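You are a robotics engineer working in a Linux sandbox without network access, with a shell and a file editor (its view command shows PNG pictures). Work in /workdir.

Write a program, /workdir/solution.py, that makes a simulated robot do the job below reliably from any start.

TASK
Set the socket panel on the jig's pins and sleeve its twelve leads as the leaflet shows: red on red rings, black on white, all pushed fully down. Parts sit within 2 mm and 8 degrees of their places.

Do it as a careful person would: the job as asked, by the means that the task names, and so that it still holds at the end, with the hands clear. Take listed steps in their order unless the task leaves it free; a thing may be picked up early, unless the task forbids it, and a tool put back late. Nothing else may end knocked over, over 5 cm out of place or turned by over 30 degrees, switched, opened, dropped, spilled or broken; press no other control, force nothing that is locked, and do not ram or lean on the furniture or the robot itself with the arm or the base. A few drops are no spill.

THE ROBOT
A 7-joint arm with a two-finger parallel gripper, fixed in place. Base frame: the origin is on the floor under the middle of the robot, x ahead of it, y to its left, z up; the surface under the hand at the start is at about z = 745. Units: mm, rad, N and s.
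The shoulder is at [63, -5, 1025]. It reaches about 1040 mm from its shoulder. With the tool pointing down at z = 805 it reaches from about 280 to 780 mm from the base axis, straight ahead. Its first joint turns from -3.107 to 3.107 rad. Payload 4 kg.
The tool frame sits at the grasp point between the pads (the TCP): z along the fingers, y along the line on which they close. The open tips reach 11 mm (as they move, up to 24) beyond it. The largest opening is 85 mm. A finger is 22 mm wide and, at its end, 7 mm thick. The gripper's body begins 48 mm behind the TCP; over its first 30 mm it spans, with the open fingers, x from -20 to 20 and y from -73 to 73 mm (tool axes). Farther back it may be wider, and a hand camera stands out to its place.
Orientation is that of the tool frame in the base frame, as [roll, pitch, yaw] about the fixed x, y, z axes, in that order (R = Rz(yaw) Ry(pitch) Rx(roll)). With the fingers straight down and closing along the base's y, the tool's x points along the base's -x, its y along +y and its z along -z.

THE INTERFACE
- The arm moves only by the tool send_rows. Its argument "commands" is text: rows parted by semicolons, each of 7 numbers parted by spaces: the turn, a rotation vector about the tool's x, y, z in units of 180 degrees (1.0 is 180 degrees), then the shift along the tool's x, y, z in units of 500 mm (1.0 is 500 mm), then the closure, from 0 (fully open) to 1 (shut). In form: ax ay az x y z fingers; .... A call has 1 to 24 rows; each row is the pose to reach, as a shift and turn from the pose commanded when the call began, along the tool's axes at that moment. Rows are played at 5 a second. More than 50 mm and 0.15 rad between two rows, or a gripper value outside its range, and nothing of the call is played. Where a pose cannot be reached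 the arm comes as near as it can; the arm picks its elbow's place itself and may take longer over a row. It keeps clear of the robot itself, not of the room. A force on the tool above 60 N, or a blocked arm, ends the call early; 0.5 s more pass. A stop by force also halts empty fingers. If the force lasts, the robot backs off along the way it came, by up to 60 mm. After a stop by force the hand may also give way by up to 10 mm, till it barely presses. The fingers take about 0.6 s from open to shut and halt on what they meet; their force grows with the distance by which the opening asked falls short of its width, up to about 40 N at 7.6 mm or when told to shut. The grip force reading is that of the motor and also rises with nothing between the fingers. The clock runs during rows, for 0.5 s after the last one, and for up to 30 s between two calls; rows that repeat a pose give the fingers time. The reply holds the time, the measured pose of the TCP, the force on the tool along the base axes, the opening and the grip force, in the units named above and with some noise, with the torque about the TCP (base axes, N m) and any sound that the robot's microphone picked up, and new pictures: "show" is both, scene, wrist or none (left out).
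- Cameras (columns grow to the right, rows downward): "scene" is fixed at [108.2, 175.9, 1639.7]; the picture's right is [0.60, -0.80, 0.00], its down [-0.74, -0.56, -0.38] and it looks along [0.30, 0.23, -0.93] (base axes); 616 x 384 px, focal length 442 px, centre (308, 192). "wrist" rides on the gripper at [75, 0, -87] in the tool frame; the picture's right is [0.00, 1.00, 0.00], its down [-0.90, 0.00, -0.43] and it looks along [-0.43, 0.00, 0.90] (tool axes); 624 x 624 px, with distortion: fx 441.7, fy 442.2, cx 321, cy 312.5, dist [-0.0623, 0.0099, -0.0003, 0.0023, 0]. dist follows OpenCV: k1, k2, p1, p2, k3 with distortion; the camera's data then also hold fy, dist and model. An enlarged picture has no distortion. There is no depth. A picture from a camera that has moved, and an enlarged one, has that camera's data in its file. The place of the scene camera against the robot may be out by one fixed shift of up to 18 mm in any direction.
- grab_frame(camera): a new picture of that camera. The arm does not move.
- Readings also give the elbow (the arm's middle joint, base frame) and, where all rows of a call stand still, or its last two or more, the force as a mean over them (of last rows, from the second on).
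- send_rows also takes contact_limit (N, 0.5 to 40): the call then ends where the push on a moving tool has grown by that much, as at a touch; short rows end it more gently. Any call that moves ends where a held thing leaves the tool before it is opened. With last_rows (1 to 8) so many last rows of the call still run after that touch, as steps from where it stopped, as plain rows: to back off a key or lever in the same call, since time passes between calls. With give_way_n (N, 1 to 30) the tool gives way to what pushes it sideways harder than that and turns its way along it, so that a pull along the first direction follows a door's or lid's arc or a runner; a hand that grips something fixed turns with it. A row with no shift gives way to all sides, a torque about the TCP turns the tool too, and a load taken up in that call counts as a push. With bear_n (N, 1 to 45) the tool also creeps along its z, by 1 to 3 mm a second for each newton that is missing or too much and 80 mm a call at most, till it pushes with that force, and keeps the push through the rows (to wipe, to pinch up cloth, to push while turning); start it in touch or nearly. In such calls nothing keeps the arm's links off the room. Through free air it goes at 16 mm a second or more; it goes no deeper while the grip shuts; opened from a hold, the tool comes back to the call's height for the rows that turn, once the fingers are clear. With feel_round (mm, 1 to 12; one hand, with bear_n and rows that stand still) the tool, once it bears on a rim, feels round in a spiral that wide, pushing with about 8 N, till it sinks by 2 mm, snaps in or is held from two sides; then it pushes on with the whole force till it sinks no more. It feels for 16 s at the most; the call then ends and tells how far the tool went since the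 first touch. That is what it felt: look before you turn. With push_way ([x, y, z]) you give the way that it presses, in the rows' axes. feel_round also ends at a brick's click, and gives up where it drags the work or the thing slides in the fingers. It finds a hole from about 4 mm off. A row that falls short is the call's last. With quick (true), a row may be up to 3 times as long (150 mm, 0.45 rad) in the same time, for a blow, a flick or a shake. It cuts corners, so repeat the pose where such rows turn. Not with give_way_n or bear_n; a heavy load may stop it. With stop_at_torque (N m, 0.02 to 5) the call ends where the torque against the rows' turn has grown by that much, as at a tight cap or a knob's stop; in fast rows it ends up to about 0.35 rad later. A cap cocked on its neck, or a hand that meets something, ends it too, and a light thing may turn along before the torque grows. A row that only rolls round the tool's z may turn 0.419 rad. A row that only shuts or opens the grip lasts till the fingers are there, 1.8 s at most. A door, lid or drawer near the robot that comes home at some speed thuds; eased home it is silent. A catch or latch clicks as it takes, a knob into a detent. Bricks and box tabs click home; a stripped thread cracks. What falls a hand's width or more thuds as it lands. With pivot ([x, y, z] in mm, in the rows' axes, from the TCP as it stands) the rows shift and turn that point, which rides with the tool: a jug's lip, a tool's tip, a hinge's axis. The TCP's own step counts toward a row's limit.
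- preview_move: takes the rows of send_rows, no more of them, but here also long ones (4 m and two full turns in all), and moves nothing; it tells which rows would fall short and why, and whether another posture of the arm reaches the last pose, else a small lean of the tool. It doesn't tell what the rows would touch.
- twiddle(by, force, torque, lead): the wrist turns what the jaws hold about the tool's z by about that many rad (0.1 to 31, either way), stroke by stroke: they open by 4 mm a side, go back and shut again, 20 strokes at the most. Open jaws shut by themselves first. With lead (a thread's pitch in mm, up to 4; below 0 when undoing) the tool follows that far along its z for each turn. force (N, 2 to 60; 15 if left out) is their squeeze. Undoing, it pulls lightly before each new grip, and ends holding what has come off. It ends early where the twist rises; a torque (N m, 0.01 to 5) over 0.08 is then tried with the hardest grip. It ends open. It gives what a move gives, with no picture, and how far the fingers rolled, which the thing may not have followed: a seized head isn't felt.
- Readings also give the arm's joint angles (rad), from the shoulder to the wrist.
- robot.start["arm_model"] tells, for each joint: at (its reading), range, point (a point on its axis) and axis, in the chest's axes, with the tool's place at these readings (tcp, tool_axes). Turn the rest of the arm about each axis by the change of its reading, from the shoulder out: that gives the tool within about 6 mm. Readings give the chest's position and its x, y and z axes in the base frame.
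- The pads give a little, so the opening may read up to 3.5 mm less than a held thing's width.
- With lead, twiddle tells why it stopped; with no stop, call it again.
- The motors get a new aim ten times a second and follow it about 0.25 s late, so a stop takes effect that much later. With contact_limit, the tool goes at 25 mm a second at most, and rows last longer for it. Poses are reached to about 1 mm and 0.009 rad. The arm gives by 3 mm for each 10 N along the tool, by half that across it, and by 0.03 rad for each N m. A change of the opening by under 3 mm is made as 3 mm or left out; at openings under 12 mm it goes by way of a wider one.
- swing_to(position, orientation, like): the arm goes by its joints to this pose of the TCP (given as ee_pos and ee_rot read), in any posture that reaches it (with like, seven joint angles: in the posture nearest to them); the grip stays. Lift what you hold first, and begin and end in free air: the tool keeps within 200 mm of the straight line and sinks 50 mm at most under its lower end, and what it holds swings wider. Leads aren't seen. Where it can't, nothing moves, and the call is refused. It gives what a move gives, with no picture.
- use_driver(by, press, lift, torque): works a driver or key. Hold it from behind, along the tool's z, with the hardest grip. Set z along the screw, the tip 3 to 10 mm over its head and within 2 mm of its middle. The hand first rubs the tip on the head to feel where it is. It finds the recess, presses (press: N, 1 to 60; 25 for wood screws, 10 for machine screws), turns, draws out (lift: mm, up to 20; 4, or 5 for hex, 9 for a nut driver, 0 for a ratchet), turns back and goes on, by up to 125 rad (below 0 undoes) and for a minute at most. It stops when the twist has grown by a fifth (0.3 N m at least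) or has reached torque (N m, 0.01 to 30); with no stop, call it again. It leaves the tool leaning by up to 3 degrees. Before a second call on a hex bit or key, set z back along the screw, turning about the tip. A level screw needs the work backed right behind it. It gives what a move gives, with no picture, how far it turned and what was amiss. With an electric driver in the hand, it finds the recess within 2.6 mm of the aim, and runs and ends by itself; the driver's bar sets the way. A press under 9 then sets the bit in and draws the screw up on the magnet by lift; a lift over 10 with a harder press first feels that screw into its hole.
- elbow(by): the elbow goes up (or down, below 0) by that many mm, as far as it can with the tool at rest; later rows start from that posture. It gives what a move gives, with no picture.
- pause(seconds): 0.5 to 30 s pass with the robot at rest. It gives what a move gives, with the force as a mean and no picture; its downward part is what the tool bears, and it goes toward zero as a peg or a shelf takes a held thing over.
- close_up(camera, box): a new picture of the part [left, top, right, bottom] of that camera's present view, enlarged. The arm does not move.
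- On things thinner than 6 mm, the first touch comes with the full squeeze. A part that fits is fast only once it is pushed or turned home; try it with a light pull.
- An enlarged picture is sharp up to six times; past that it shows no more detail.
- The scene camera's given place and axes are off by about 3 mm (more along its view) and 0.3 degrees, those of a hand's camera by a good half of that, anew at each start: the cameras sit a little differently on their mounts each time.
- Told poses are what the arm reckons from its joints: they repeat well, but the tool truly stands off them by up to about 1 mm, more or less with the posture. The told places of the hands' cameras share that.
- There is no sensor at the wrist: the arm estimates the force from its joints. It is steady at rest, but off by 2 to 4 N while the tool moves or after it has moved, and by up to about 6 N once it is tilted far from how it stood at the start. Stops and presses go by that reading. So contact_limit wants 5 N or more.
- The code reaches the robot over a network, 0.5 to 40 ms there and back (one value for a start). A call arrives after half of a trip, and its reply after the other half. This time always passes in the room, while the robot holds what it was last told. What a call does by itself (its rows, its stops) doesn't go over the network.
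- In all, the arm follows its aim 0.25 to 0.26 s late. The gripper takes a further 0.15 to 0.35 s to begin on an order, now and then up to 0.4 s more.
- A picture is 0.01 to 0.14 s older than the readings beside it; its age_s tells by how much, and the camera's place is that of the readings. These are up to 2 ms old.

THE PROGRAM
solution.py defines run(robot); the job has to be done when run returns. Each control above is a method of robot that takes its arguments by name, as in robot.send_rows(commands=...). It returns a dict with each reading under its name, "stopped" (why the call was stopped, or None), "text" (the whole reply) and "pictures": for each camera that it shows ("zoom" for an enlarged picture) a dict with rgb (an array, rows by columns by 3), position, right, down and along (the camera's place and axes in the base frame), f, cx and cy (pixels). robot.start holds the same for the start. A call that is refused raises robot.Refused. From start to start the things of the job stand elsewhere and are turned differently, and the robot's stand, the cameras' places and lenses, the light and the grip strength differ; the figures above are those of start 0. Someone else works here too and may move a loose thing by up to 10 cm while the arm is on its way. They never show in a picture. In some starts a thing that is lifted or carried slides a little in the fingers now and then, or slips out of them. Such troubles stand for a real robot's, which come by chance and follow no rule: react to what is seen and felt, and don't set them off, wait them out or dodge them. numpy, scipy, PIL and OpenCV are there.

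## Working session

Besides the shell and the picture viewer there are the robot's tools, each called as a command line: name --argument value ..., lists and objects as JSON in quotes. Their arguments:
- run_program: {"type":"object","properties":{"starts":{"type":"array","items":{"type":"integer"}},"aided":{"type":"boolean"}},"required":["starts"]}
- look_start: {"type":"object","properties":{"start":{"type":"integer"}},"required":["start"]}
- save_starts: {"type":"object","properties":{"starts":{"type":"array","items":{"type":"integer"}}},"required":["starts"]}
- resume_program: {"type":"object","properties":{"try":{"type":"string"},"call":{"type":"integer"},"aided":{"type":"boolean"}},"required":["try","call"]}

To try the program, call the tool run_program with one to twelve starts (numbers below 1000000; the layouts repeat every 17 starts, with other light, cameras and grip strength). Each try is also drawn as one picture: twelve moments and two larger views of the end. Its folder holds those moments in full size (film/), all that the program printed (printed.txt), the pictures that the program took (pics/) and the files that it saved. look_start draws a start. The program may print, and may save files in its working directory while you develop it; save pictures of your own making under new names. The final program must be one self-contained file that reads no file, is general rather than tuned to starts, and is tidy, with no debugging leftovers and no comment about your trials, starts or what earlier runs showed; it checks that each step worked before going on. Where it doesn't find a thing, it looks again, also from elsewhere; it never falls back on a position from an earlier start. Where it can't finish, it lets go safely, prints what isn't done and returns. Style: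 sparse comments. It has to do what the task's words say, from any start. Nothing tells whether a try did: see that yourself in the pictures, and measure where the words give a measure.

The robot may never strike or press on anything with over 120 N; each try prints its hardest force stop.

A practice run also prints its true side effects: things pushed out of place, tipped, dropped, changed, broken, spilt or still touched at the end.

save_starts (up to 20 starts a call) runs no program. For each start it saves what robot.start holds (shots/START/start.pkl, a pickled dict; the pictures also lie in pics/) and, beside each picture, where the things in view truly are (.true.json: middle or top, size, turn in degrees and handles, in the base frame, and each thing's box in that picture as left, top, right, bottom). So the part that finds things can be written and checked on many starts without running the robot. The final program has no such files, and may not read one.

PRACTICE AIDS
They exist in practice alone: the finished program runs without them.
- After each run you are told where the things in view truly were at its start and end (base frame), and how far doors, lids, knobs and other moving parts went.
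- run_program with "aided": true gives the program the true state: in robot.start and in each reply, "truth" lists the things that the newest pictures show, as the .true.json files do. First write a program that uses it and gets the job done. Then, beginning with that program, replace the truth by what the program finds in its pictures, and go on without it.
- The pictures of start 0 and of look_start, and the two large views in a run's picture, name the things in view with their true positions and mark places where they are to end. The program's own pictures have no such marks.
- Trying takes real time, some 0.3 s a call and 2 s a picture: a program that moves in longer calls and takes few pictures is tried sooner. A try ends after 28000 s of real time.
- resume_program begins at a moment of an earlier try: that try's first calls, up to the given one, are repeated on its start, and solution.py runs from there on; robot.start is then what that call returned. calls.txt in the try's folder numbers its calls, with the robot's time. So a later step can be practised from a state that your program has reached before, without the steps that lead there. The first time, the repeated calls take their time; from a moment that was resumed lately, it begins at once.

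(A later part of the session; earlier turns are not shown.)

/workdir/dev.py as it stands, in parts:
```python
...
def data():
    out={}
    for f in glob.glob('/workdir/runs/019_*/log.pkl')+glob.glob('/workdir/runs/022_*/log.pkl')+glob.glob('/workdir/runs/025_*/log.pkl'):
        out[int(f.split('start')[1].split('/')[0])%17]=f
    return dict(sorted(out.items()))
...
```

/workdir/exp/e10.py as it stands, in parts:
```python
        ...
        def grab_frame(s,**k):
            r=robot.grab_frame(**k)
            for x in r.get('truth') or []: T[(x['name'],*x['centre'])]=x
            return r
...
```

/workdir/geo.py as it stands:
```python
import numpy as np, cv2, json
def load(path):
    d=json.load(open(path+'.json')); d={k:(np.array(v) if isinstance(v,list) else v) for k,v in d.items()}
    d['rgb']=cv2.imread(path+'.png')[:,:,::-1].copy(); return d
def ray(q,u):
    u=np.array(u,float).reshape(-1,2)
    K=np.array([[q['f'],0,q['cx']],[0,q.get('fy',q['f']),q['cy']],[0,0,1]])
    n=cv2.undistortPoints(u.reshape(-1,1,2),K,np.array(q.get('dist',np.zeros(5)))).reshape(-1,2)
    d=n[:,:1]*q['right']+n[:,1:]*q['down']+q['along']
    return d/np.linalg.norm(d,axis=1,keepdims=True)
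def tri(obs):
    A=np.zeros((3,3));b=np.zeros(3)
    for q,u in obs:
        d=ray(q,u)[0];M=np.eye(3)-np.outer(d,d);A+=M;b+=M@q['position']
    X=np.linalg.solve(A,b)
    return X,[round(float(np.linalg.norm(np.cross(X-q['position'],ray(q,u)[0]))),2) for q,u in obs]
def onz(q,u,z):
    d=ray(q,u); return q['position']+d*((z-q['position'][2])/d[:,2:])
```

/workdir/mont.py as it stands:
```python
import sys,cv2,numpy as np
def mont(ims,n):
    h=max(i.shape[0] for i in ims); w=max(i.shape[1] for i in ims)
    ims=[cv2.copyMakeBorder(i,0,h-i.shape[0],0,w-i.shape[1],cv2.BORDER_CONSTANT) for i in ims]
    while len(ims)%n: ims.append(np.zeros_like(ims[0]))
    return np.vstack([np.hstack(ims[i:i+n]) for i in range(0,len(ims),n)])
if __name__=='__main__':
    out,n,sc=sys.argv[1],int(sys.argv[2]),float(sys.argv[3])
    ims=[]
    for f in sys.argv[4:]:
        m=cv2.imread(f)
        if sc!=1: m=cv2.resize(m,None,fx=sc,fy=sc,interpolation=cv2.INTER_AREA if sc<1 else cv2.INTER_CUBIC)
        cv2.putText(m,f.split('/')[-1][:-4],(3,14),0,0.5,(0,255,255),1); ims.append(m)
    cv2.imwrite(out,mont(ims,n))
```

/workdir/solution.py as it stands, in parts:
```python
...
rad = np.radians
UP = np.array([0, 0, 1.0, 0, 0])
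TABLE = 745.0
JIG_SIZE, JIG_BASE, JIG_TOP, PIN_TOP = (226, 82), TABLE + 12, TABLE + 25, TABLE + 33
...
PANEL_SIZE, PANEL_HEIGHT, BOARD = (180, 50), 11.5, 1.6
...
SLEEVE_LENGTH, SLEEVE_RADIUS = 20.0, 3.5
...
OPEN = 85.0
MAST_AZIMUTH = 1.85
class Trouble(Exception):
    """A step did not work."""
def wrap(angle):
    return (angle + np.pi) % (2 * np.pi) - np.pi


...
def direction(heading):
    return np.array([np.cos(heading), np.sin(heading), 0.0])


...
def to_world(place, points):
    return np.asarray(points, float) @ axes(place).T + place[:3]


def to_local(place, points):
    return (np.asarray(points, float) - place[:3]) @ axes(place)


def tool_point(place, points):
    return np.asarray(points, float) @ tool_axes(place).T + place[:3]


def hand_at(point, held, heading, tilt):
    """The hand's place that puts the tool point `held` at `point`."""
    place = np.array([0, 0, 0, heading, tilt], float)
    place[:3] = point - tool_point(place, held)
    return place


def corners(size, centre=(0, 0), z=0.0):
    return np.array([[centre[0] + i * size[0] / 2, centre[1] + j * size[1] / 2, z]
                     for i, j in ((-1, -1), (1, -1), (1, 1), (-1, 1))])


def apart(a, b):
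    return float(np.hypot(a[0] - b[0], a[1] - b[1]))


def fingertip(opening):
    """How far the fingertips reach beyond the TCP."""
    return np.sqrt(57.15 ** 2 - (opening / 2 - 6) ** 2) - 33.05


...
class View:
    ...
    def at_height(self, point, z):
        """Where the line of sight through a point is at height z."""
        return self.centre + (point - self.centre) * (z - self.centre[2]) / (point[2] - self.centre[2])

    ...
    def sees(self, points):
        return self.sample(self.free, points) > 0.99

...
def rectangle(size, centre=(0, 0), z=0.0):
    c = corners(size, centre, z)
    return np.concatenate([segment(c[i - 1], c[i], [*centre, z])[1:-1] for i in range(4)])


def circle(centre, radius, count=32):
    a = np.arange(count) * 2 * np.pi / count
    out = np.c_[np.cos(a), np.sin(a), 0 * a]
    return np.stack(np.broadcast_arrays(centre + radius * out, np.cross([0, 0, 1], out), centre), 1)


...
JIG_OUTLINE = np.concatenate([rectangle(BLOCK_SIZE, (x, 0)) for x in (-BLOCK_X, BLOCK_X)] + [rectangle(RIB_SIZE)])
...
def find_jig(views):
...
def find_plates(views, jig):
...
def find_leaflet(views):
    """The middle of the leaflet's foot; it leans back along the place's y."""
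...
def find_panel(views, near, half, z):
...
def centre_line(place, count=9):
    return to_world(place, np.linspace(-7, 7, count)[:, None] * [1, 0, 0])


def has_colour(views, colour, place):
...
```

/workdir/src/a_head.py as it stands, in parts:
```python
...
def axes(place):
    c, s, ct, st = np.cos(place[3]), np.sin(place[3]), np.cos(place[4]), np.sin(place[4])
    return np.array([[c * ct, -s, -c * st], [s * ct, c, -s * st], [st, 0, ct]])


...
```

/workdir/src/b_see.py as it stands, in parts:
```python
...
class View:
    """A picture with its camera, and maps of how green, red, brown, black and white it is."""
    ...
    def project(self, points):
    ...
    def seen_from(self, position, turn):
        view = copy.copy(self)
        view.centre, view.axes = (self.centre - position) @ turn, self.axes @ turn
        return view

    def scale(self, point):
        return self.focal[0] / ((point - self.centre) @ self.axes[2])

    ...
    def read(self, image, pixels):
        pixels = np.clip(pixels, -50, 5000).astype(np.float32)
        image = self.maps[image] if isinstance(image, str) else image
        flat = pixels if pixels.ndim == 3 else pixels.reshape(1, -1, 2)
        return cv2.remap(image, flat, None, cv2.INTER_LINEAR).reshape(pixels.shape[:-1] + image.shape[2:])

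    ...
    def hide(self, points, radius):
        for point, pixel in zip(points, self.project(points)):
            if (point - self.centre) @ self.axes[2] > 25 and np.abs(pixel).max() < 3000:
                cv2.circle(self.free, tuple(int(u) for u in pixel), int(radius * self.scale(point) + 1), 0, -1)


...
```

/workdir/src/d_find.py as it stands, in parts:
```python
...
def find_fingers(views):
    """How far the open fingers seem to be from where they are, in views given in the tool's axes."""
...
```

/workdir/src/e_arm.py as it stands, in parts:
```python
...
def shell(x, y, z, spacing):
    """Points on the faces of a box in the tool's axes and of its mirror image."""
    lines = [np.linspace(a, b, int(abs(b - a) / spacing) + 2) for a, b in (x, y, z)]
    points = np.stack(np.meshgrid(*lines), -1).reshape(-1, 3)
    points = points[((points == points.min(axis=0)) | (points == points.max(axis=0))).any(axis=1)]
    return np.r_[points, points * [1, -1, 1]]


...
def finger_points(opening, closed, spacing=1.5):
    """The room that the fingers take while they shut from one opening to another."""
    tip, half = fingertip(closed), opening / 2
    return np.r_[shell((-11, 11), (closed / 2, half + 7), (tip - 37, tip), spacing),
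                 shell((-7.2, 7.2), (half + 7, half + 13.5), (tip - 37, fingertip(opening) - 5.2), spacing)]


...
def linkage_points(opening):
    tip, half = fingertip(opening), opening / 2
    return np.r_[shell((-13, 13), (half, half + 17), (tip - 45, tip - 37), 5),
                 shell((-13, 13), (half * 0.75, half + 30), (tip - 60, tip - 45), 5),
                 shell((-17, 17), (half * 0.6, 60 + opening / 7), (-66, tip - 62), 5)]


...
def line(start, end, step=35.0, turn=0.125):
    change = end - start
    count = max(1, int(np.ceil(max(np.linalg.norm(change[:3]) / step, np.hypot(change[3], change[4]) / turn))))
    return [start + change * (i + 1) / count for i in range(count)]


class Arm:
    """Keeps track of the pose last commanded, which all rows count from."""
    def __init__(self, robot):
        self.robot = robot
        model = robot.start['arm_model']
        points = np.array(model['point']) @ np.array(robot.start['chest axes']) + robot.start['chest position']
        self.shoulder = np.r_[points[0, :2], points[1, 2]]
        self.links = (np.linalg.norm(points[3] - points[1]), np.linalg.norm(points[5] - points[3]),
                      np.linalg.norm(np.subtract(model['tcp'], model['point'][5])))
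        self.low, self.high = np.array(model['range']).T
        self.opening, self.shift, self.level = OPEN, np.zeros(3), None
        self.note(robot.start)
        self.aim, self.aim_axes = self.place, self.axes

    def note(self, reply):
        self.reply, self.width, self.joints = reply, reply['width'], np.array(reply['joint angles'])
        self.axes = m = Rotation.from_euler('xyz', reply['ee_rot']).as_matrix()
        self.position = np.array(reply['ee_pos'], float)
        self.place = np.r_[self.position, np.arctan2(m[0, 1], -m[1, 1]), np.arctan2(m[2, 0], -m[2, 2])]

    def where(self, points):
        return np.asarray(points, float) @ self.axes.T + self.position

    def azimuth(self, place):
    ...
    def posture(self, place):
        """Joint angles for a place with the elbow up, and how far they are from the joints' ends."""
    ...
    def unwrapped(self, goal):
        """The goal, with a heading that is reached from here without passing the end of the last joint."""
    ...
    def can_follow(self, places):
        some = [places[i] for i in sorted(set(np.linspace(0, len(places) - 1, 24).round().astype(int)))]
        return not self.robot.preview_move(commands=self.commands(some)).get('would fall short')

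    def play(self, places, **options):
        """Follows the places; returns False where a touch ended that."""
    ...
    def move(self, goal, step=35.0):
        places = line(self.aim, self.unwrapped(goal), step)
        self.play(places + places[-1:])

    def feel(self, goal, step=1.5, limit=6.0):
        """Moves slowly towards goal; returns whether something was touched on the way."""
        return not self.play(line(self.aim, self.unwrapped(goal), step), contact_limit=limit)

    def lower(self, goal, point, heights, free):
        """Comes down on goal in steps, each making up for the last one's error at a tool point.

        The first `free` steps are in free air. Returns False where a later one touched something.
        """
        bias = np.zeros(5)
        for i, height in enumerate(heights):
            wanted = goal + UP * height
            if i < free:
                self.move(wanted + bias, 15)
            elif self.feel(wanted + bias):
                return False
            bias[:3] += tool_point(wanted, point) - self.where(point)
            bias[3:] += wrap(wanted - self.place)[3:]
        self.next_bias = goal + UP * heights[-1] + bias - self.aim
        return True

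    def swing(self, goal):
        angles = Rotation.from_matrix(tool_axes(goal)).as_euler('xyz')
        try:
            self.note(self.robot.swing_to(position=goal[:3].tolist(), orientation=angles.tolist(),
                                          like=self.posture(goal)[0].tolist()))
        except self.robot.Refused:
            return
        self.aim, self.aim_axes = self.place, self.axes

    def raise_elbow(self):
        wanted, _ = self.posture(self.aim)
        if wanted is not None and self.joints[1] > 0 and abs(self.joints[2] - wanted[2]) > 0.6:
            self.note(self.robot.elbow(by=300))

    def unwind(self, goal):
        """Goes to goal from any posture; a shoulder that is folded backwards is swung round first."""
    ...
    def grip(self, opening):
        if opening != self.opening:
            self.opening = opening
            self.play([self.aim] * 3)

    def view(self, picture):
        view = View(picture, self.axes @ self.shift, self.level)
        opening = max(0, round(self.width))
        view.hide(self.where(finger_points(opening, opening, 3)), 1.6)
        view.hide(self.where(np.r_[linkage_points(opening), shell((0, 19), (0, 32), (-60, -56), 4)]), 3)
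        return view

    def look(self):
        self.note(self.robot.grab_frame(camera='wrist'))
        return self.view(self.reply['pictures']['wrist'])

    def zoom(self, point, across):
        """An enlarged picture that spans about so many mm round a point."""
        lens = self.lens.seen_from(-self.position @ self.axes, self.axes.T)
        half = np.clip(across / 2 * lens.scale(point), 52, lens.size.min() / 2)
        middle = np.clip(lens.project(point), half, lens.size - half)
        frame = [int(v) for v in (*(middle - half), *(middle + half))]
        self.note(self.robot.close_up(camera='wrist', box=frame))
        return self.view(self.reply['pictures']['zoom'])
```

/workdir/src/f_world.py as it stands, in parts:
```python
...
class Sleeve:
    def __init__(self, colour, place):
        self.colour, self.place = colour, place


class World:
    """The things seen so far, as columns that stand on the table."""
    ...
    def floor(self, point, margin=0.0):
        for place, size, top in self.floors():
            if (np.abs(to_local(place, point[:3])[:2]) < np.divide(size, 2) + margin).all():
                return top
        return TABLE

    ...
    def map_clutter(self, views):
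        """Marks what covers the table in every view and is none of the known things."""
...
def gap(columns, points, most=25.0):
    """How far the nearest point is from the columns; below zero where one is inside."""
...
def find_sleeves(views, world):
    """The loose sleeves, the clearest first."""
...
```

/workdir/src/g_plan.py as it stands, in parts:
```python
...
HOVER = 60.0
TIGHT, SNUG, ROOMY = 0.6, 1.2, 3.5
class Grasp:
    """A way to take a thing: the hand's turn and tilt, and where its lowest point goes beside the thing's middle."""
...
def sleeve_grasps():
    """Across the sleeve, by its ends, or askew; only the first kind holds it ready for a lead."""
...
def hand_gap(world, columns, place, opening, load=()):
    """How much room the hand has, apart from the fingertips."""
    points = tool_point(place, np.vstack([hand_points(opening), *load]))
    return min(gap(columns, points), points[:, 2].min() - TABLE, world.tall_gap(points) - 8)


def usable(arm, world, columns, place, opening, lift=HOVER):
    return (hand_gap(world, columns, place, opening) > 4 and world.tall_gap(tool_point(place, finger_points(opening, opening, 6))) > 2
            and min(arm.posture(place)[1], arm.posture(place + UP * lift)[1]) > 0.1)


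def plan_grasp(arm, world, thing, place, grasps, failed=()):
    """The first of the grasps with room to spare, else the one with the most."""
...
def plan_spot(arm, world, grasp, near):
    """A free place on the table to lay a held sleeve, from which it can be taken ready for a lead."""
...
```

run_program --starts '[0]'

```text
start 0: the program ran to its end; ended at 42 s after 30 calls; force stops 0; side effects: none; picture: runs/025_start0/film.png
truly, at the start (base frame, mm): twelve-up socket panel middle [390.0, 318.0, 763.0], turned -44.0 degrees; long black sleeve middle [447.0, 572.0, 749.0], turned 55.0 degrees; long black sleeve middle [442.0, 500.0, 748.0], turned 141.0 degrees; long black sleeve middle [586.0, 421.0, 749.0], turned -177.0 degrees; long black sleeve middle [530.0, 227.0, 749.0], turned -176.0 degrees; long black sleeve middle [297.0, 412.0, 749.0], turned 163.0 degrees; long black sleeve middle [235.0, 464.0, 749.0], turned 23.0 degrees; long black sleeve middle [527.0, 492.0, 749.0], turned 68.0 degrees; long black sleeve middle [519.0, 330.0, 761.0], turned -120.0 degrees; long red sleeve middle [458.0, 494.0, 748.0], turned 78.0 degrees; long red sleeve middle [624.0, 281.0, 748.0], turned -48.0 degrees; long red sleeve middle [465.0, 180.0, 749.0], turned -177.0 degrees; long red sleeve middle [452.0, 338.0, 749.0], turned 109.0 degrees; leaflet middle [602.0, 598.0, 878.0], turned -45.0 degrees
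truly, at the end (base frame, mm): twelve-up socket panel middle [390.0, 318.0, 763.0], turned -44.0 degrees; long black sleeve middle [447.0, 572.0, 749.0], turned 55.0 degrees; long black sleeve middle [442.0, 500.0, 748.0], turned 141.0 degrees; long black sleeve middle [297.0, 412.0, 749.0], turned 163.0 degrees; long black sleeve middle [235.0, 464.0, 749.0], turned 23.0 degrees; long black sleeve middle [519.0, 330.0, 761.0], turned -120.0 degrees; long red sleeve middle [458.0, 494.0, 748.0], turned 78.0 degrees; long red sleeve middle [465.0, 180.0, 749.0], turned -177.0 degrees; long red sleeve middle [452.0, 338.0, 749.0], turned 109.0 degrees; leaflet middle [602.0, 598.0, 878.0], turned -45.0 degrees
rep0 3.4 [ 0.  -0.7  0.1] [-3.14, -0.302, 1.498] [1.7, -1.1, -2.1]
    4.1 [ 0.1 -0.7  0.2] [-3.14, -0.3, 1.498] [1.3, -1.0, -2.2]
    4.9 [ 0.1 -0.7  0.1] [-3.14, -0.3, 1.498] [1.4, -1.0, -2.1]
rep0 9.0 [ 0.8 -0.4  0.2] [3.14, 0.501, -0.506] [2.5, -0.9, -1.2]
    9.8 [ 0.6 -0.5  0.6] [-3.142, 0.499, -0.504] [2.5, -1.0, -1.4]
    10.5 [ 0.6 -0.5  0.6] [-3.142, 0.499, -0.503] [2.4, -1.0, -1.1]
rep0 11.4 [-0.5 -0.4  0. ] [-3.142, 0.501, -0.503] [3.9, -0.9, -1.2]
    12.2 [-0.2 -0.2  0. ] [-3.142, 0.499, -0.504] [4.1, -0.9, -1.2]
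    12.9 [-0.2 -0.2  0.1] [-3.142, 0.499, -0.503] [4.0, -0.8, -1.3]
rep1 17.2 [-0.3  0.   0.5] [3.14, -0.305, 1.499] [1.6, -1.6, -1.4]
    17.9 [-0.3  0.   0.2] [3.141, -0.304, 1.498] [1.9, -1.5, -1.5]
    18.7 [-0.3  0.   0.3] [3.141, -0.304, 1.498] [1.7, -1.3, -1.3]
rep1 23.0 [ 0.5 -1.   0. ] [3.14, 0.499, -0.502] [1.0, 0.2, -1.6]
    23.8 [ 0.5 -0.8  0.2] [3.14, 0.497, -0.501] [1.0, 0.3, -1.5]
    24.5 [ 0.5 -0.8  0.3] [3.14, 0.497, -0.501] [1.0, 0.3, -1.3]
rep1 25.6 [ 0.3 -0.2  0.4] [3.14, 0.497, -0.501] [2.6, 0.5, -0.7]
    26.4 [ 0.2 -0.2  0.3] [3.14, 0.497, -0.501] [2.7, 0.5, -0.7]
    27.1 [ 0.2 -0.2  0.4] [3.14, 0.497, -0.501] [2.7, 0.6, -0.8]
rep2 31.6 [0.1 0.  0.2] [3.138, -0.304, 1.501] [1.4, -1.5, -1.2]
    32.3 [0.2 0.1 0.2] [3.138, -0.304, 1.501] [1.4, -1.4, -0.9]
    33.1 [0.2 0.1 0.2] [3.138, -0.304, 1.501] [1.3, -1.4, -1.1]
rep2 37.6 [ 0.1 -0.4  0.5] [-3.138, 0.495, -0.499] [2.2, 0.4, -1.4]
    38.3 [ 0.2 -0.4  0.5] [-3.138, 0.494, -0.498] [2.1, 0.4, -1.3]
    39.1 [ 0.2 -0.4  0.5] [-3.138, 0.494, -0.498] [2.4, 0.3, -1.2]
rep2 40.4 [-0.1 -0.5  0.2] [-3.138, 0.495, -0.498] [2.6, 0.8, -1.2]
    41.1 [ 0.  -0.5  0.4] [-3.138, 0.494, -0.498] [2.7, 0.8, -1.3]
    41.9 [ 0.  -0.4  0.3] [-3.138, 0.494, -0.498] [2.4, 0.7, -1.3]
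['stopped', 'text', 'time', 'ee_pos', 'ee_rot', 'force', 'mean force', 'moment', 'width', 'grip_force', 'joint angles', 'elbow', "joints allow a turn about the tool's z of", 'chest position', 'chest axes', 'pictures']
['stopped', 'text', 'taken', 'pictures']
['stopped', 'text', '5.93 times; it has an f, cx and cy of its own', 'pictures']
{'stopped': None, 'text': 'would fall short: row 1 (row 1: joint 6 at its end (1 is at the shoulder); short by 633.0 mm and 0.0 rad; no clear posture reaches the last pose from here)', 'would fall short': 'row 1 (row 1: joint 6 at its end (1 is at the shoulder); short by 633.0 mm and 0.0 rad; no clear posture reaches the last pose from here)', 'pictures': {}}
```

```bash
cd /workdir && python - <<'E'
from dev import *
D=pickle.load(open(data()[1],'rb'))
for e in D['log'][-3:]: p=e['pic']; print({k:v for k,v in p.items() if k!='rgb'})
s=open('src/e_arm.py').read()
s=s.replace("self.play(places + places[-1:])","self.play(places + places[-1:] * 2)")
old=s[s.index("    def view(self, picture):"):]
new='''    def view(self, picture):
        view = View(picture, self.axes @ self.shift, self.level)
        turn = view.axes.T @ self.lens.axes
        self.locate(picture['position'] - turn @ self.lens.centre, turn)
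        opening = max(0, round(self.width))
        view.hide(self.where(finger_points(opening, opening, 3)), 1.6)
        view.hide(self.where(np.r_[linkage_points(opening), shell((0, 19), (0, 32), (-60, -56), 4)]), 3)
        return view

    def look(self):
        return self.view(self.robot.grab_frame(camera='wrist')['pictures']['wrist'])

    def zoom(self, point, across):
        """An enlarged picture that spans about so many mm round a point."""
        lens = self.lens.seen_from(-self.position @ self.axes, self.axes.T)
        half = np.clip(across / 2 * lens.scale(point), 52, lens.size.min() / 2)
        middle = np.clip(lens.project(point), half, lens.size - half)
        frame = [int(v) for v in (*(middle - half), *(middle + half))]
        return self.view(self.robot.close_up(camera='wrist', box=frame)['pictures']['zoom'])

    def calibrate(self, view):
        """Takes the light level from a view of the table, and the camera's true place from the open fingers in it."""
        self.level = view.level
        bare = view.seen_from(self.position, self.axes)
        bare.free = np.ones_like(view.free)
        offset = find_fingers([bare])
        if offset is not None:
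            self.shift = self.shift - offset
            view.centre = view.centre - self.axes @ offset
        return offset is not None
'''
s=s.replace(old,new)
old=s[s.index("    def note(self, reply):"):s.index("    def where(self")]
new='''    def note(self, reply):
        self.reply, self.width, self.joints = reply, reply['width'], np.array(reply['joint angles'])
        self.locate(np.array(reply['ee_pos'], float), Rotation.from_euler('xyz', reply['ee_rot']).as_matrix())

    def locate(self, position, turn):
        self.position, self.axes = position, turn
        self.place = np.r_[position, np.arctan2(turn[0, 1], -turn[1, 1]), np.arctan2(turn[2, 0], -turn[2, 2])]

'''
s=s.replace(old,new)
s=s.replace("""        self.aim, self.aim_axes = self.place, self.axes

    def note(""","""        self.aim, self.aim_axes = self.place, self.axes
        self.lens = View(robot.start['pictures']['wrist']).seen_from(self.position, self.axes)

    def note(""")
open('src/e_arm.py','w').write(s)
E
```

```text
{'position': array([469.7, 460.2, 994.7]), 'right': array([ 0.7091,  0.7051, -0.001 ]), 'down': array([ 0.6609, -0.6641,  0.3496]), 'along': array([ 0.2459, -0.2485, -0.9369]), 'f': 441.7, 'cx': 321.0, 'cy': 312.5, 'fy': 442.2, 'dist': array([-0.0623,  0.0099, -0.0003,  0.0023,  0.    ]), 'model': 'radial', 'age_s': 0.03}
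{'position': array([469.7, 460.1, 994.9]), 'right': array([ 7.092e-01,  7.051e-01, -6.000e-04]), 'down': array([ 0.6608, -0.6643,  0.3494]), 'along': array([ 0.246 , -0.2481, -0.9369]), 'f': 1540.4, 'cx': 314.7, 'cy': 576.3, 'age_s': 0.016}
{'position': array([469.7, 460. , 994.9]), 'right': array([ 7.092e-01,  7.051e-01, -5.000e-04]), 'down': array([ 0.6608, -0.6644,  0.3493]), 'along': array([ 0.246, -0.248, -0.937]), 'f': 1895.9, 'cx': 309.4, 'cy': -497.5, 'age_s': 0.026}
```

```bash
cd /workdir && python - <<'E'
s=open('src/e_arm.py').read()
old=s[s.index("    def lower(self"):s.index("    def swing(self")]
new='''    def lower(self, goal, point, free, feeling=()):
        """Comes down on goal by way of some heights, each step making up for the last one's error at a tool point.

        Returns how high above its goal that point is at the end, and whether a feeling step touched something.
        """
        bias, touched = np.zeros(5), False
        for height in (*free, *feeling):
            wanted = goal + UP * height
            if height in free:
                self.move(wanted + bias, 15)
            elif touched := self.feel(wanted + bias):
                break
            bias[:3] += tool_point(wanted, point) - self.where(point)
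            bias[3:] += wrap(wanted - self.place)[3:]
        return (self.where(point) - tool_point(goal, point))[2], touched

    def rise(self, height, step=15.0):
        self.move(self.aim + UP * height, step)

'''
s=s.replace(old,new); open('src/e_arm.py','w').write(s)
s=open('src/f_world.py').read()
s=s.replace("""        self.colour, self.place = colour, place
""","""        self.colour, self.place, self.inspected, self.failed = colour, place, False, []
""")
open('src/f_world.py','w').write(s)
E
cat >> src/g_plan.py <<'E'


def plan_roll(arm, world, sleeve):
    """Where shut fingertips bear on a wedged sleeve, and the shift of theirs that rolls it out the farthest."""
    columns = world.columns(without=sleeve)
    place, tip = sleeve.place, np.array([0, 0, fingertip(0)])
    top = place[:3] + [0, 0, SLEEVE_RADIUS]
    walls, higher = columns[columns[:, 5] > place[2]], columns[columns[:, 5] > top[2] + 0.5]
    options = []
    for way in (direction(place[3] + np.pi / 2), direction(place[3] - np.pi / 2)):
        openness = []
        for distance in range(16):
            points = centre_line(place, 3) + distance * way
            gaps = [gap(walls, point[None]) for point in points]
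            if world.floor(points[1], -3) != world.floor(place) or (distance and min(gaps) < min(least, 4) - 0.3):
                break
            least = min(gaps) if not distance else least
            openness.append(np.mean(gaps))
        for turn, ahead, aside in itertools.product(np.arange(12) * np.pi / 6, np.arange(-9, 9.1, 1.5), (0, 3, -3, 6, -6)):
            hand = hand_at(top + ahead * way + aside * direction(place[3]), tip, place[3] + turn, 0)
            under = top - np.arange(-1, 17)[:, None, None] * way + [[2], [-2]] * direction(place[3])
            covered = (np.abs(to_local(hand, under)[..., :2]) < (11, 7)).all(axis=(1, 2))
            distance = min(np.argmin(np.r_[covered, False]) - 2, len(openness) - 1)
            if distance > 0:
                options.append((openness[distance] - openness[0] - 0.1 * abs(aside), hand, np.r_[2 * distance * way, 0, 0]))
    for gain, hand, shift in sorted(options, key=lambda option: -option[0]):
        if (gain > 0.3 and all(gap(higher, tool_point(hand + k * shift - UP * 0.3, finger_points(0, 0)), 5) > 0.9 for k in (0, 0.5, 1))
                and usable(arm, world, columns, hand, 0) and usable(arm, world, columns, hand + shift, 0)):
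            return hand, shift
    return None


def routes(arm, world, goal, load):
    """Ways to a place that keep the hand and its load clear, the lowest and shortest first."""
    def room(place):
        return hand_gap(world, columns, place, arm.opening, [finger_points(arm.opening, arm.opening, 6), *load])
    columns, start, goal = world.columns(), arm.aim, arm.unwrapped(goal)
    least = min(12, room(start) - 1, room(goal) - 1)
    ways = [[]]
    for rise, back in sorted(itertools.product((0, 30, 70, 130, 220), (None, 110, 220)), key=lambda way: way[0] + (way[1] or 0)):
        z = max(start[2], goal[2]) + rise
        stops = [np.r_[start[:2], z, start[3:]], np.r_[goal[:2], z, goal[3:]]]
        if back:
            front = to_world(world.jig, [0, -back, 0])[:2]
            stops[1:1] = [np.r_[front, z, start[3], 0], np.r_[front, z, goal[3], 0]]
        ways.append(stops)
    for stops in ways:
        stops = [start, *stops, goal]
        path = [place for a, b in zip(stops, stops[1:]) if np.abs(b - a).max() > 1e-6 for place in line(a, b)] or [goal]
        if all(room(place) > least and arm.posture(place)[1] > 0 for place in path[:-1]):
            yield path
E
cat > src/h_job.py <<'E'

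# ---------------------------------------------------------------- the job

HELD = np.array([3.5, 0, 24.0])
TIP = np.array([0, 0, fingertip(0)])
PRESS_POINT = TIP + [13, 0, 0]
RESTING = 21.4


class Job:
    def __init__(self, robot):
        self.robot, self.arm, self.world = robot, Arm(robot), World()
        self.seated, self.colours, self.pressed = False, None, set()

    # ------------------------------------------------------------ moving and looking

    def go(self, goal, load=()):
        arm = self.arm
        for _ in range(2):
            for path in itertools.islice(routes(arm, self.world, goal, load), 5):
                if arm.can_follow(path):
                    return arm.play(path + path[-1:] * 2)
            arm.raise_elbow()
        raise Trouble('there is no way for the arm')

    def look_down(self, point, height, headings=(0, 0.7, -0.7, 1.4, -1.4)):
        """A picture from about so high above a point."""
        arm, world = self.arm, self.world
        columns = world.columns()
        for lean, higher, heading in itertools.product((0, 0.25, 0.5), (0, 50), arm.azimuth(point) + np.array(headings)):
            eye = point[:3] + (height + higher) * ([0, 0, 1] - np.tan(lean) * direction(arm.azimuth(point)))
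            goal = hand_at(eye, arm.lens.centre, heading, rad(25) + lean)
            if hand_gap(world, columns, goal, OPEN) > 12 and arm.posture(goal)[1] > 0.15:
                self.go(goal)
                arm.grip(OPEN)
                return arm.look()
        raise Trouble('the arm cannot look there')

    def find_bench(self):
        arm = self.arm
        scene = View(self.robot.start['pictures']['scene'])
        ahead = arm.azimuth(scene.at_height(scene.centre + scene.axes[2], TABLE))
        calibrated = False
        for radius, turn in itertools.product((500, 400), (0, 0.45, -0.45, -0.9, -1.35)):
            azimuth = min(ahead + turn, MAST_AZIMUTH - 0.4)
            arm.unwind(np.r_[arm.shoulder[:2] + radius * direction(azimuth)[:2], TABLE + 355, azimuth, rad(20)])
            view = arm.look()
            calibrated = calibrated or arm.calibrate(view)
            self.world.jig = find_jig([view])
            if self.world.jig is not None:
                return
        raise Trouble('the jig was not found')

    def survey(self, shift=(0, 0)):
        """Looks over the whole work place from high up."""
        arm, world = self.arm, self.world
        side = np.sign(to_local(world.jig, arm.position)[0]) or 1
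        views = []
        for x in (260 * side, 0, -260 * side):
            point = to_world(world.jig, [x + shift[0], shift[1] - 70, 0])
            goal = np.r_[point[:2], TABLE + 335, arm.azimuth(point), rad(20)]
            arm.move(goal) if world.grid is None else self.go(goal)
            arm.grip(OPEN)
            views.append(arm.look())
        self.refit_jig(views, 5)
        if world.grid is None:
            world.leaflet, world.plates = find_leaflet(views), find_plates(views, world.jig)
        if not self.seated:
            world.panel = find_panel(views, world.jig, 450, TABLE + PANEL_HEIGHT + 4)
            if world.panel is not None and world.panel[2] < TABLE + PANEL_HEIGHT + 6:
                world.panel[2] = TABLE + PANEL_HEIGHT
        if world.grid is None:
            world.map_clutter(views)
        world.sleeves = find_sleeves(views, world)

    def refit_jig(self, views, reach):
        place, share = fit(views, JIG_OUTLINE, 'white', np.r_[self.world.jig[:2], JIG_TOP, self.world.jig[3], 0],
                           [reach, reach, 0, 0.03, 0], (reach, 2, 1, 0.6))
        in_sight = np.mean([view.sees(to_world(place, JIG_OUTLINE[:, 0])).mean() for view in views])
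        if not self.seated and share > 0.6 and in_sight > 0.3:
            self.world.jig = place
            return True
        return False

    def inspect(self, point):
        """Takes a close look from above and renews what is known round a point."""
        world = self.world
        view = self.look_down(np.r_[point[:2], TABLE], 230)
        self.refit_jig([view], 4)
        for i, (place, size, count) in enumerate(world.plates):
            if view.sees(to_world(place, corners(size))).sum() >= 3:
                place, share = fit([view], rectangle(size), 'white', place, [3, 3, 0, 0.02, 0], (4, 2, 1))
                if share > 0.6:
                    world.plates[i] = place, size, count
        old = world.sleeves
        world.sleeves = [sleeve for sleeve in old if apart(sleeve.place, point) > 110 or not view.sees(centre_line(sleeve.place)).all()]
        for sleeve in world.sleeves:
            sleeve.inspected = False
        for sleeve in find_sleeves([view], world):
            if all(apart(sleeve.place, other.place) > 6 for other in world.sleeves):
                sleeve.inspected = apart(sleeve.place, point) < 70
                sleeve.failed = next((other.failed for other in old if apart(other.place, sleeve.place) < 5), [])
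                world.sleeves.append(sleeve)

    # ------------------------------------------------------------ loose sleeves

    def sight(self, sleeve):
        """Measures a sleeve from where the hand is; returns whether it is still as it was thought to lie."""
        view = self.arm.zoom(sleeve.place[:3], 55)
        place, _ = fit([view], sleeve_outline, sleeve.colour, sleeve.place, [4, 4, 0, 0.2, 0], (6, 3.5, 2))
        place, share = fit([view], sleeve_outline, sleeve.colour, place, [1, 1, 0, 0.1, 0], (1.5, 0.8, 0.5))
        if share < 0.45 or not has_colour([view], sleeve.colour, place):
            return None
        return place

    def take_sleeve(self, sleeve, grasp):
        arm, world = self.arm, self.world
        self.go(grasp.hand(sleeve.place) + UP * HOVER)
        arm.grip(grasp.opening)
        place = self.sight(sleeve)
        if place is None or apart(place, sleeve.place) > (3 if sleeve.inspected else 6):
            sleeve.failed.append(grasp)
            self.inspect(sleeve.place)
            return False
        reach = fingertip(grasp.width) - fingertip(grasp.opening)
        height, touched = arm.lower(grasp.hand(place), TIP, (24, 16), (8, 3, -4))
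        if not touched or height + reach > 1.5:
            sleeve.failed.append(grasp)
            arm.rise(HOVER - height)
            self.inspect(sleeve.place)
            return False
        arm.rise(0.6 + reach)
        arm.grip(0)
        held = 5 < arm.width < 23
        if held:
            arm.rise(HOVER)
            held = 5 < arm.width < 23
        else:
            arm.grip(grasp.opening)
            arm.rise(HOVER)
        if held:
            world.sleeves.remove(sleeve)
        else:
            sleeve.failed.append(grasp)
            self.inspect(sleeve.place)
        return held

    def lay_down(self, colour, grasp, near):
        arm, world = self.arm, self.world
        if arm.width < 9 and abs(np.sin(grasp.turn)) > 0.1:
            grasp = Grasp(0, grasp.tilt, grasp.ahead, 0, 2 * SLEEVE_RADIUS, 9, grasp.depth)
        place = plan_spot(arm, world, grasp, near)
        self.go(grasp.hand(place) + UP * 40)
        arm.lower(grasp.hand(place), TIP, (7,), (-4,))
        arm.rise(0.5)
        arm.grip(round(arm.width) + 9)
        arm.rise(HOVER)
        world.sleeves.append(Sleeve(colour, place))

    def roll_out(self, sleeve):
        arm = self.arm
        plan = plan_roll(arm, self.world, sleeve)
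        if plan is None:
            raise Trouble(f'a {sleeve.colour} sleeve lies where it cannot be taken')
        hand, shift = plan
        self.go(hand + UP * HOVER)
        arm.grip(0)
        place = self.sight(sleeve)
        if place is not None and apart(place, sleeve.place) < 3:
            hand[:2] += place[:2] - sleeve.place[:2]
            height, touched = arm.lower(hand, TIP, (17, 10), (4, -3))
            if touched and abs(height) < 2.5:
                arm.rise(-2)
                arm.move(arm.aim + shift, 1.5)
            arm.rise(HOVER, 6)
        self.inspect(sleeve.place + shift / 2)

    def handle(self, sleeves, keep):
        """One step towards having one of the sleeves in the hand; returns its grasp if it is there and ready."""
        arm, world = self.arm, self.world
        plans = []
        for sleeve in sorted(sleeves, key=lambda sleeve: len(sleeve.failed)):
            grasp = plan_grasp(arm, world, sleeve, sleeve.place, sleeve_grasps(), sleeve.failed)
            worth = -1 if grasp is None else min(grasp.margin, ROOMY) + 3 * (keep and grasp.ready)
            plans.append((worth - len(sleeve.failed), sleeve, grasp))
            if plans[-1][0] >= ROOMY + 3 * keep:
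                break
        _, sleeve, grasp = max(plans, key=lambda plan: plan[0])
        if (grasp is None or grasp.margin < ROOMY) and not sleeve.inspected:
            self.inspect(sleeve.place)
        elif grasp is None or (grasp.margin < SNUG and plan_roll(arm, world, sleeve)):
            self.roll_out(sleeve)
        elif self.take_sleeve(sleeve, grasp):
            if keep and grasp.ready:
                return grasp
            self.lay_down(sleeve.colour, grasp, sleeve.place)
        return None

    def clear_jig(self):
        world = self.world
        for _ in range(40):
            left = [sleeve for sleeve in world.sleeves if sleeve.place[2] > JIG_BASE and
                    (np.abs(to_local(world.jig, sleeve.place[:3])[:2]) < np.divide(JIG_SIZE, 2) + 4).all()]
            if not left:
                return
            self.handle(left, False)
        raise Trouble('the jig could not be cleared')
E
cat > exp/dbg.py <<'E'

# ======== dev only
import pickle, time as _time, traceback
np.set_printoptions(precision=2, suppress=True, linewidth=200)
_N=[0]; _ARM=[None]; SAVE=True; _T0=_time.time()
def _fmt(v):
    if isinstance(v,np.ndarray): return str(np.round(v,2).tolist()) if v.size<8 else f'arr{v.shape}'
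    if isinstance(v,(float,np.floating)): return f'{v:.2f}'
    if isinstance(v,Sleeve): return f'{v.colour}{np.round(v.place[:4],1).tolist()}'
    if isinstance(v,Grasp): return f'G(turn{np.degrees(v.turn):.0f} t{np.degrees(v.tilt):.0f} a{v.ahead} s{v.aside} o{v.opening} m{v.margin:.1f})'
    if isinstance(v,(tuple,list)): return '('+','.join(map(_fmt,v))+')' if len(v)<7 else f'list{len(v)}'
    if isinstance(v,(View,World,Arm)): return type(v).__name__
    return str(v)
_D=[0]
def _trace(cls,name,pre=True):
    f=getattr(cls,name)
    def g(self,*a,**k):
        arm=self if isinstance(self,Arm) else self.arm; _ARM[0]=arm
        if pre: print(' '*_D[0]+f"[{arm.reply.get('time',0):.0f}s #{_CALLS[0]}] {name}",*map(_fmt,a))
        _D[0]+=1
        try: r=f(self,*a,**k)
        finally: _D[0]-=1
        if not pre: print(' '*_D[0]+f'{name} ->',_fmt(r),'w',arm.width,'F',arm.reply.get('force'))
        elif r is not None and not isinstance(r,View): print(' '*_D[0]+f'  {name} ->',_fmt(r),'w',arm.width)
        return r
    setattr(cls,name,g)
for _n in ('survey','inspect','take_sleeve','lay_down','roll_out','sight','seat_panel','take_panel','set_panel','mount','press','recover','read_rings','search','held_sleeve','check_lead'):
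    if hasattr(Job,_n): _trace(Job,_n)
_trace(Arm,'lower',False)
_CALLS=[0]
class _Rb:
    def __init__(s,r): s.r=r
    def __getattr__(s,n):
        v=getattr(s.r,n)
        if n in('start','Refused'): return v
        def g(**k):
            _CALLS[0]+=1; r=v(**k)
            if r.get('stopped') and 'contact_limit' not in k: print('   STOP',n,r['stopped'])
            if n=='preview_move' and r.get('would fall short'): print('   PREVIEW',r['would fall short'][:160])
            if 'heard' in r['text']: print('   HEARD',[l for l in r['text'].split('\n') if 'heard' in l],r.get('heard'))
            return r
        return g
_fit=fit
def fit(views,outline,name,guess,spread,reaches):
    p,s=_fit(views,outline,name,guess,spread,reaches)
    if SAVE and len(views)==1 and reaches[-1]<1:
        v=views[0]; e=outline(to_local(p,v.centre)) if callable(outline) else outline
        im=np.ascontiguousarray(np.clip(v.rgb[:,:,::-1]*1.3,0,255).astype(np.uint8)); P=to_world(p,e[:,0])
        for u,ok in zip(v.project(P),v.sees(P)):
            if np.abs(u).max()<3000: cv2.circle(im,(int(u[0]*16),int(u[1]*16)),20,(0,255,255) if ok else (255,90,0),-1,cv2.LINE_AA,4)
        _N[0]+=1; cv2.putText(im,f'{_N[0]} {name} {s:.2f}',(4,22),0,.7,(255,255,255),2); cv2.imwrite(f'fit{_N[0]:03d}.jpg',im)
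        print(' '*_D[0]+f'  fit{_N[0]} {name} {s:.2f}',_fmt(p),'moved',_fmt(p-guess))
    return p,s
E
cat > exp/e13.py <<'E'
def run(robot):
    job=Job(_Rb(robot)); job.find_bench(); print('shift',job.arm.shift); job.survey()
    print([_fmt(s) for s in job.world.sleeves])
    job.clear_jig(); job.survey(); print([_fmt(s) for s in job.world.sleeves])
E
cat src/*.py exp/dbg.py exp/e13.py > solution.py; python -c "import solution"
```

```text
(no output)
```

run_program --starts '[6]'

```text
start 6: the program crashed; ended at 141 s after 90 calls; force stops 0; side effects: none; picture: runs/026_start6/film.png
truly, at the start (base frame, mm): twelve-up socket panel middle [384.0, 446.0, 763.0], turned -42.0 degrees; long black sleeve middle [256.0, 503.0, 749.0], turned -6.0 degrees; long black sleeve middle [474.0, 460.0, 749.0], turned -170.0 degrees; long black sleeve middle [547.0, 273.0, 749.0], turned 174.0 degrees; long black sleeve middle [360.0, 375.0, 749.0], turned 25.0 degrees; long black sleeve middle [483.0, 508.0, 761.0], turned -59.0 degrees; long black sleeve middle [367.0, 563.0, 759.0], turned 70.0 degrees; long black sleeve middle [523.0, 476.0, 761.0], turned 90.0 degrees; long black sleeve middle [570.0, 425.0, 760.0], turned 171.0 degrees; long red sleeve middle [518.0, 315.0, 749.0], turned -141.0 degrees; long red sleeve middle [545.0, 348.0, 749.0], turned 62.0 degrees; long red sleeve middle [695.0, 390.0, 749.0], turned -97.0 degrees; long red sleeve middle [572.0, 480.0, 761.0], turned -110.0 degrees
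truly, at the end (base frame, mm): twelve-up socket panel middle [384.0, 446.0, 763.0], turned -42.0 degrees; long black sleeve middle [256.0, 503.0, 749.0], turned -6.0 degrees; long black sleeve middle [474.0, 460.0, 749.0], turned -170.0 degrees; long black sleeve middle [547.0, 273.0, 749.0], turned 174.0 degrees; long black sleeve middle [360.0, 375.0, 749.0], turned 25.0 degrees; long black sleeve middle [483.0, 508.0, 761.0], turned -59.0 degrees; long black sleeve middle [367.0, 563.0, 759.0], turned 70.0 degrees; long black sleeve middle [473.0, 343.0, 748.0], turned 48.0 degrees; long black sleeve middle [570.0, 425.0, 760.0], turned 171.0 degrees; long red sleeve middle [518.0, 315.0, 749.0], turned -141.0 degrees; long red sleeve middle [545.0, 348.0, 749.0], turned 62.0 degrees; long red sleeve middle [695.0, 390.0, 749.0], turned -97.0 degrees; long red sleeve middle [512.0, 381.0, 748.0], turned -106.0 degrees; leaflet middle [602.0, 736.0, 878.0], turned -64.0 degrees
d; another posture of the arm
   PREVIEW row 14, 15, 16, 17, 18, 19, 20, 21, 22, 23, 24 (row 14: joint 7 at its end (1 is at the shoulder); short by 3.0 mm and 2.321 rad; another posture of the arm rea
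   PREVIEW row 14, 15, 16, 17, 18, 19, 20, 21, 22, 23, 24 (row 14: joint 7 at its end (1 is at the shoulder); short by 3.0 mm and 2.339 rad; another posture of the arm rea
   PREVIEW row 14, 15, 16, 17, 18, 19, 20, 21, 22, 23, 24 (row 14: joint 7 at its end (1 is at the shoulder); short by 3.0 mm and 2.356 rad; another posture of the arm rea
   PREVIEW row 13, 14, 15, 16, 17, 18, 19, 20, 21, 24 (row 13: joint 7 at its end (1 is at the shoulder); short by 0.0 mm and 2.339 rad; another posture of the arm reaches
   PREVIEW row 13, 14, 15, 16, 17, 18, 19, 20, 21, 22, 23, 24 (row 13: joint 7 at its end (1 is at the shoulder); short by 4.0 mm and 2.409 rad; another posture of the arm
   PREVIEW row 14, 15, 16, 17, 18, 19, 20, 21, 22, 23, 24 (row 14: joint 7 at its end (1 is at the shoulder); short by 3.0 mm and 2.321 rad; another posture of the arm rea
   PREVIEW row 14, 15, 16, 17, 18, 19, 20, 21, 22, 23, 24 (row 14: joint 7 at its end (1 is at the shoulder); short by 3.0 mm and 2.339 rad; another posture of the arm rea
   PREVIEW row 14, 15, 16, 17, 18, 19, 20, 21, 22, 23, 24 (row 14: joint 7 at its end (1 is at the shoulder); short by 3.0 mm and 2.356 rad; another posture of the arm rea
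   PREVIEW row 13, 14, 15, 16, 17, 18, 19, 20, 21, 24 (row 13: joint 7 at its end (1 is at the shoulder); short by 0.0 mm and 2.339 rad; another posture of the arm reaches
Traceback (most recent call last):
  File "solution.py", line 1197, in run
    job.clear_jig(); job.survey(); print([_fmt(s) for s in job.world.sleeves])
    ~~~~~~~~~~~~~^^
  File "solution.py", line 1139, in clear_jig
    self.handle(left, False)
    ~~~~~~~~~~~^^^^^^^^^^^^^
  File "solution.py", line 1125, in handle
    self.roll_out(sleeve)
    ~~~~~~~~~~~~~^^^^^^^^
  File "solution.py", line 1161, in g
    try: r=f(self,*a,**k)
           ~^^^^^^^^^^^^^
  File "solution.py", line 1099, in roll_out
    self.go(hand + UP * HOVER)
    ~~~~~~~^^^^^^^^^^^^^^^^^^^
  File "solution.py", line 957, in go
    raise Trouble('there is no way for the arm')
<run_path>.Trouble: there is no way for the arm
```

```bash
cd /workdir
ls runs/026_start6; grep -v PREVIEW runs/026_start6/printed.txt | cut -c1-260 | head -60; grep -n . runs/026_start6/calls.txt | tail -32 | cut -c1-150
```

```text
calls.txt
film
film.png
fit001.jpg
fit002.jpg
fit003.jpg
fit004.jpg
fit005.jpg
fit006.jpg
fit007.jpg
fit008.jpg
pics
printed.txt
solution.py
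  fit1 dark 0.74 [1.81, 2.1, -2.07, 0.0, 0.0] moved [1.81, 2.1, -2.07, 0.0, 0.0]
shift [-1.81 -2.1   2.07]
[5s #2] survey
['red[573.5, 481.1, 760.5, 2.9]', 'red[546.0, 348.7, 748.5, 2.7]', 'red[696.6, 390.4, 748.5, 3.0]', 'red[519.0, 316.2, 748.5, 2.2]', 'black[367.7, 564.2, 758.5, 2.8]', 'black[475.6, 460.5, 748.5, 1.8]', 'black[360.5, 376.9, 748.5, 2.0]', 'black[484.6, 509.4, 7
[14s #8] inspect [524.3, 477.22, 760.5, 2.41, 0.0]
   fit2 white 0.82 [532.67, 482.73, 770.0, 5.5, 0.0] moved [-0.15, -0.57, 0.0, -0.0, 0.0]
[28s #11] take_sleeve black[523.9, 477.0, 760.5, 2.4] G(turn90 t0 a7 s0 o29.0 m3.1)
 [38s #15] sight black[523.9, 477.0, 760.5, 2.4]
    fit3 black 0.89 [523.0, 476.49, 760.5, 2.41, 0.0] moved [-0.02, -0.03, 0.0, -0.0, 0.0]
   sight -> [523.0, 476.49, 760.5, 2.41, 0.0] w 28.8
 lower -> (-0.96,False) w 28.8 F [-0.7, 1.6, 0.2]
 [47s #22] inspect [523.89, 477.02, 760.5, 2.41, 0.0]
    fit4 white 0.87 [532.51, 482.74, 770.0, 5.5, 0.0] moved [-0.16, 0.01, 0.0, -0.0, 0.0]
  take_sleeve -> False w 84.8
[56s #27] take_sleeve red[573.0, 480.4, 760.5, 2.9] G(turn0 t-30 a6.5 s0 o12.5 m2.8)
 [64s #30] sight red[573.0, 480.4, 760.5, 2.9]
    fit5 red 1.00 [572.15, 480.12, 760.5, 2.87, 0.0] moved [-0.0, -0.0, 0.0, -0.0, 0.0]
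   sight -> [572.15, 480.12, 760.5, 2.87, 0.0] w 12.4
 lower -> (-0.41,True) w 12.4 F [-2.1, 1.5, -1.8]
  take_sleeve -> True w 7.2
[76s #39] lay_down red G(turn0 t-30 a6.5 s0 o12.5 m2.8) [572.96, 480.39, 760.5, 2.87, 0.0]
 lower -> (0.79,True) w 7.2 F [-1.4, 0.9, -3.2]
[86s #46] take_sleeve black[523.8, 477.0, 760.5, 2.4] G(turn270 t0 a-7 s0 o29.0 m3.0)
 [93s #49] sight black[523.8, 477.0, 760.5, 2.4]
    fit6 black 0.79 [523.54, 476.72, 760.5, 2.41, 0.0] moved [-0.17, -0.2, 0.0, 0.02, 0.0]
   sight -> [523.54, 476.72, 760.5, 2.41, 0.0] w 28.8
 lower -> (-0.86,False) w 28.8 F [-2.5, -0.1, 1.1]
 [102s #56] inspect [523.8, 477.05, 760.5, 2.41, 0.0]
    fit7 white 0.88 [532.46, 482.71, 770.0, 5.5, 0.0] moved [-0.05, -0.03, 0.0, 0.0, 0.0]
  take_sleeve -> False w 85.2
[106s #60] take_sleeve black[523.8, 477.0, 760.5, 2.4] G(turn90 t0 a9 s0 o29.0 m4.5)
 [117s #64] sight black[523.8, 477.0, 760.5, 2.4]
    fit8 black 0.88 [523.05, 476.57, 760.5, 2.41, 0.0] moved [-0.01, -0.02, 0.0, -0.0, 0.0]
   sight -> [523.05, 476.57, 760.5, 2.41, 0.0] w 29.1
 lower -> (-1.16,True) w 29.1 F [-1.3, 0.0, -1.2]
  take_sleeve -> True w 20.0
[129s #73] lay_down black G(turn90 t0 a9 s0 o29.0 m4.5) [523.8, 476.97, 760.5, 2.41, 0.0]
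 lower -> (0.24,True) w 20.0 F [-1.5, 3.1, -3.9]
[139s #80] roll_out black[483.9, 509.1, 760.5, 2.0]
Traceback (most recent call last):
  File "solution.py", line 1197, in run
    job.clear_jig(); job.survey(); print([_fmt(s) for s in job.world.sleeves])
    ~~~~~~~~~~~~~^^
  File "solution.py", line 1139, in clear_jig
    self.handle(left, False)
    ~~~~~~~~~~~^^^^^^^^^^^^^
  File "solution.py", line 1125, in handle
    self.roll_out(sleeve)
    ~~~~~~~~~~~~~^^^^^^^^
  File "solution.py", line 1161, in g
    try: r=f(self,*a,**k)
           ~^^^^^^^^^^^^^
  File "solution.py", line 1099, in roll_out
    self.go(hand + UP * HOVER)
    ~~~~~~~^^^^^^^^^^^^^^^^^^^
  File "solution.py", line 957, in go
59:59 106.1 s send_rows
60:60 106.1 s grab_frame
61:61 108.8 s preview_move
62:62 113.8 s send_rows
63:63 115.5 s send_rows
64:64 117.2 s send_rows
65:65 117.2 s close_up
66:66 118.9 s send_rows
67:67 120.0 s send_rows
68:68 121.7 s send_rows
69:69 122.8 s send_rows
70:70 124.8 s send_rows
71:71 125.9 s send_rows
72:72 127.4 s send_rows
73:73 129.2 s send_rows
74:74 129.2 s preview_move
75:75 131.1 s send_rows
76:76 132.7 s send_rows
77:77 134.8 s send_rows
78:78 135.9 s send_rows
79:79 137.4 s send_rows
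80:80 139.1 s send_rows
81:81 140.8 s preview_move
82:82 140.8 s preview_move
83:83 140.9 s preview_move
84:84 140.9 s preview_move
85:85 141.0 s preview_move
86:86 141.0 s preview_move
87:87 141.1 s preview_move
88:88 141.1 s preview_move
89:89 141.2 s preview_move
90:90 141.2 s preview_move
```

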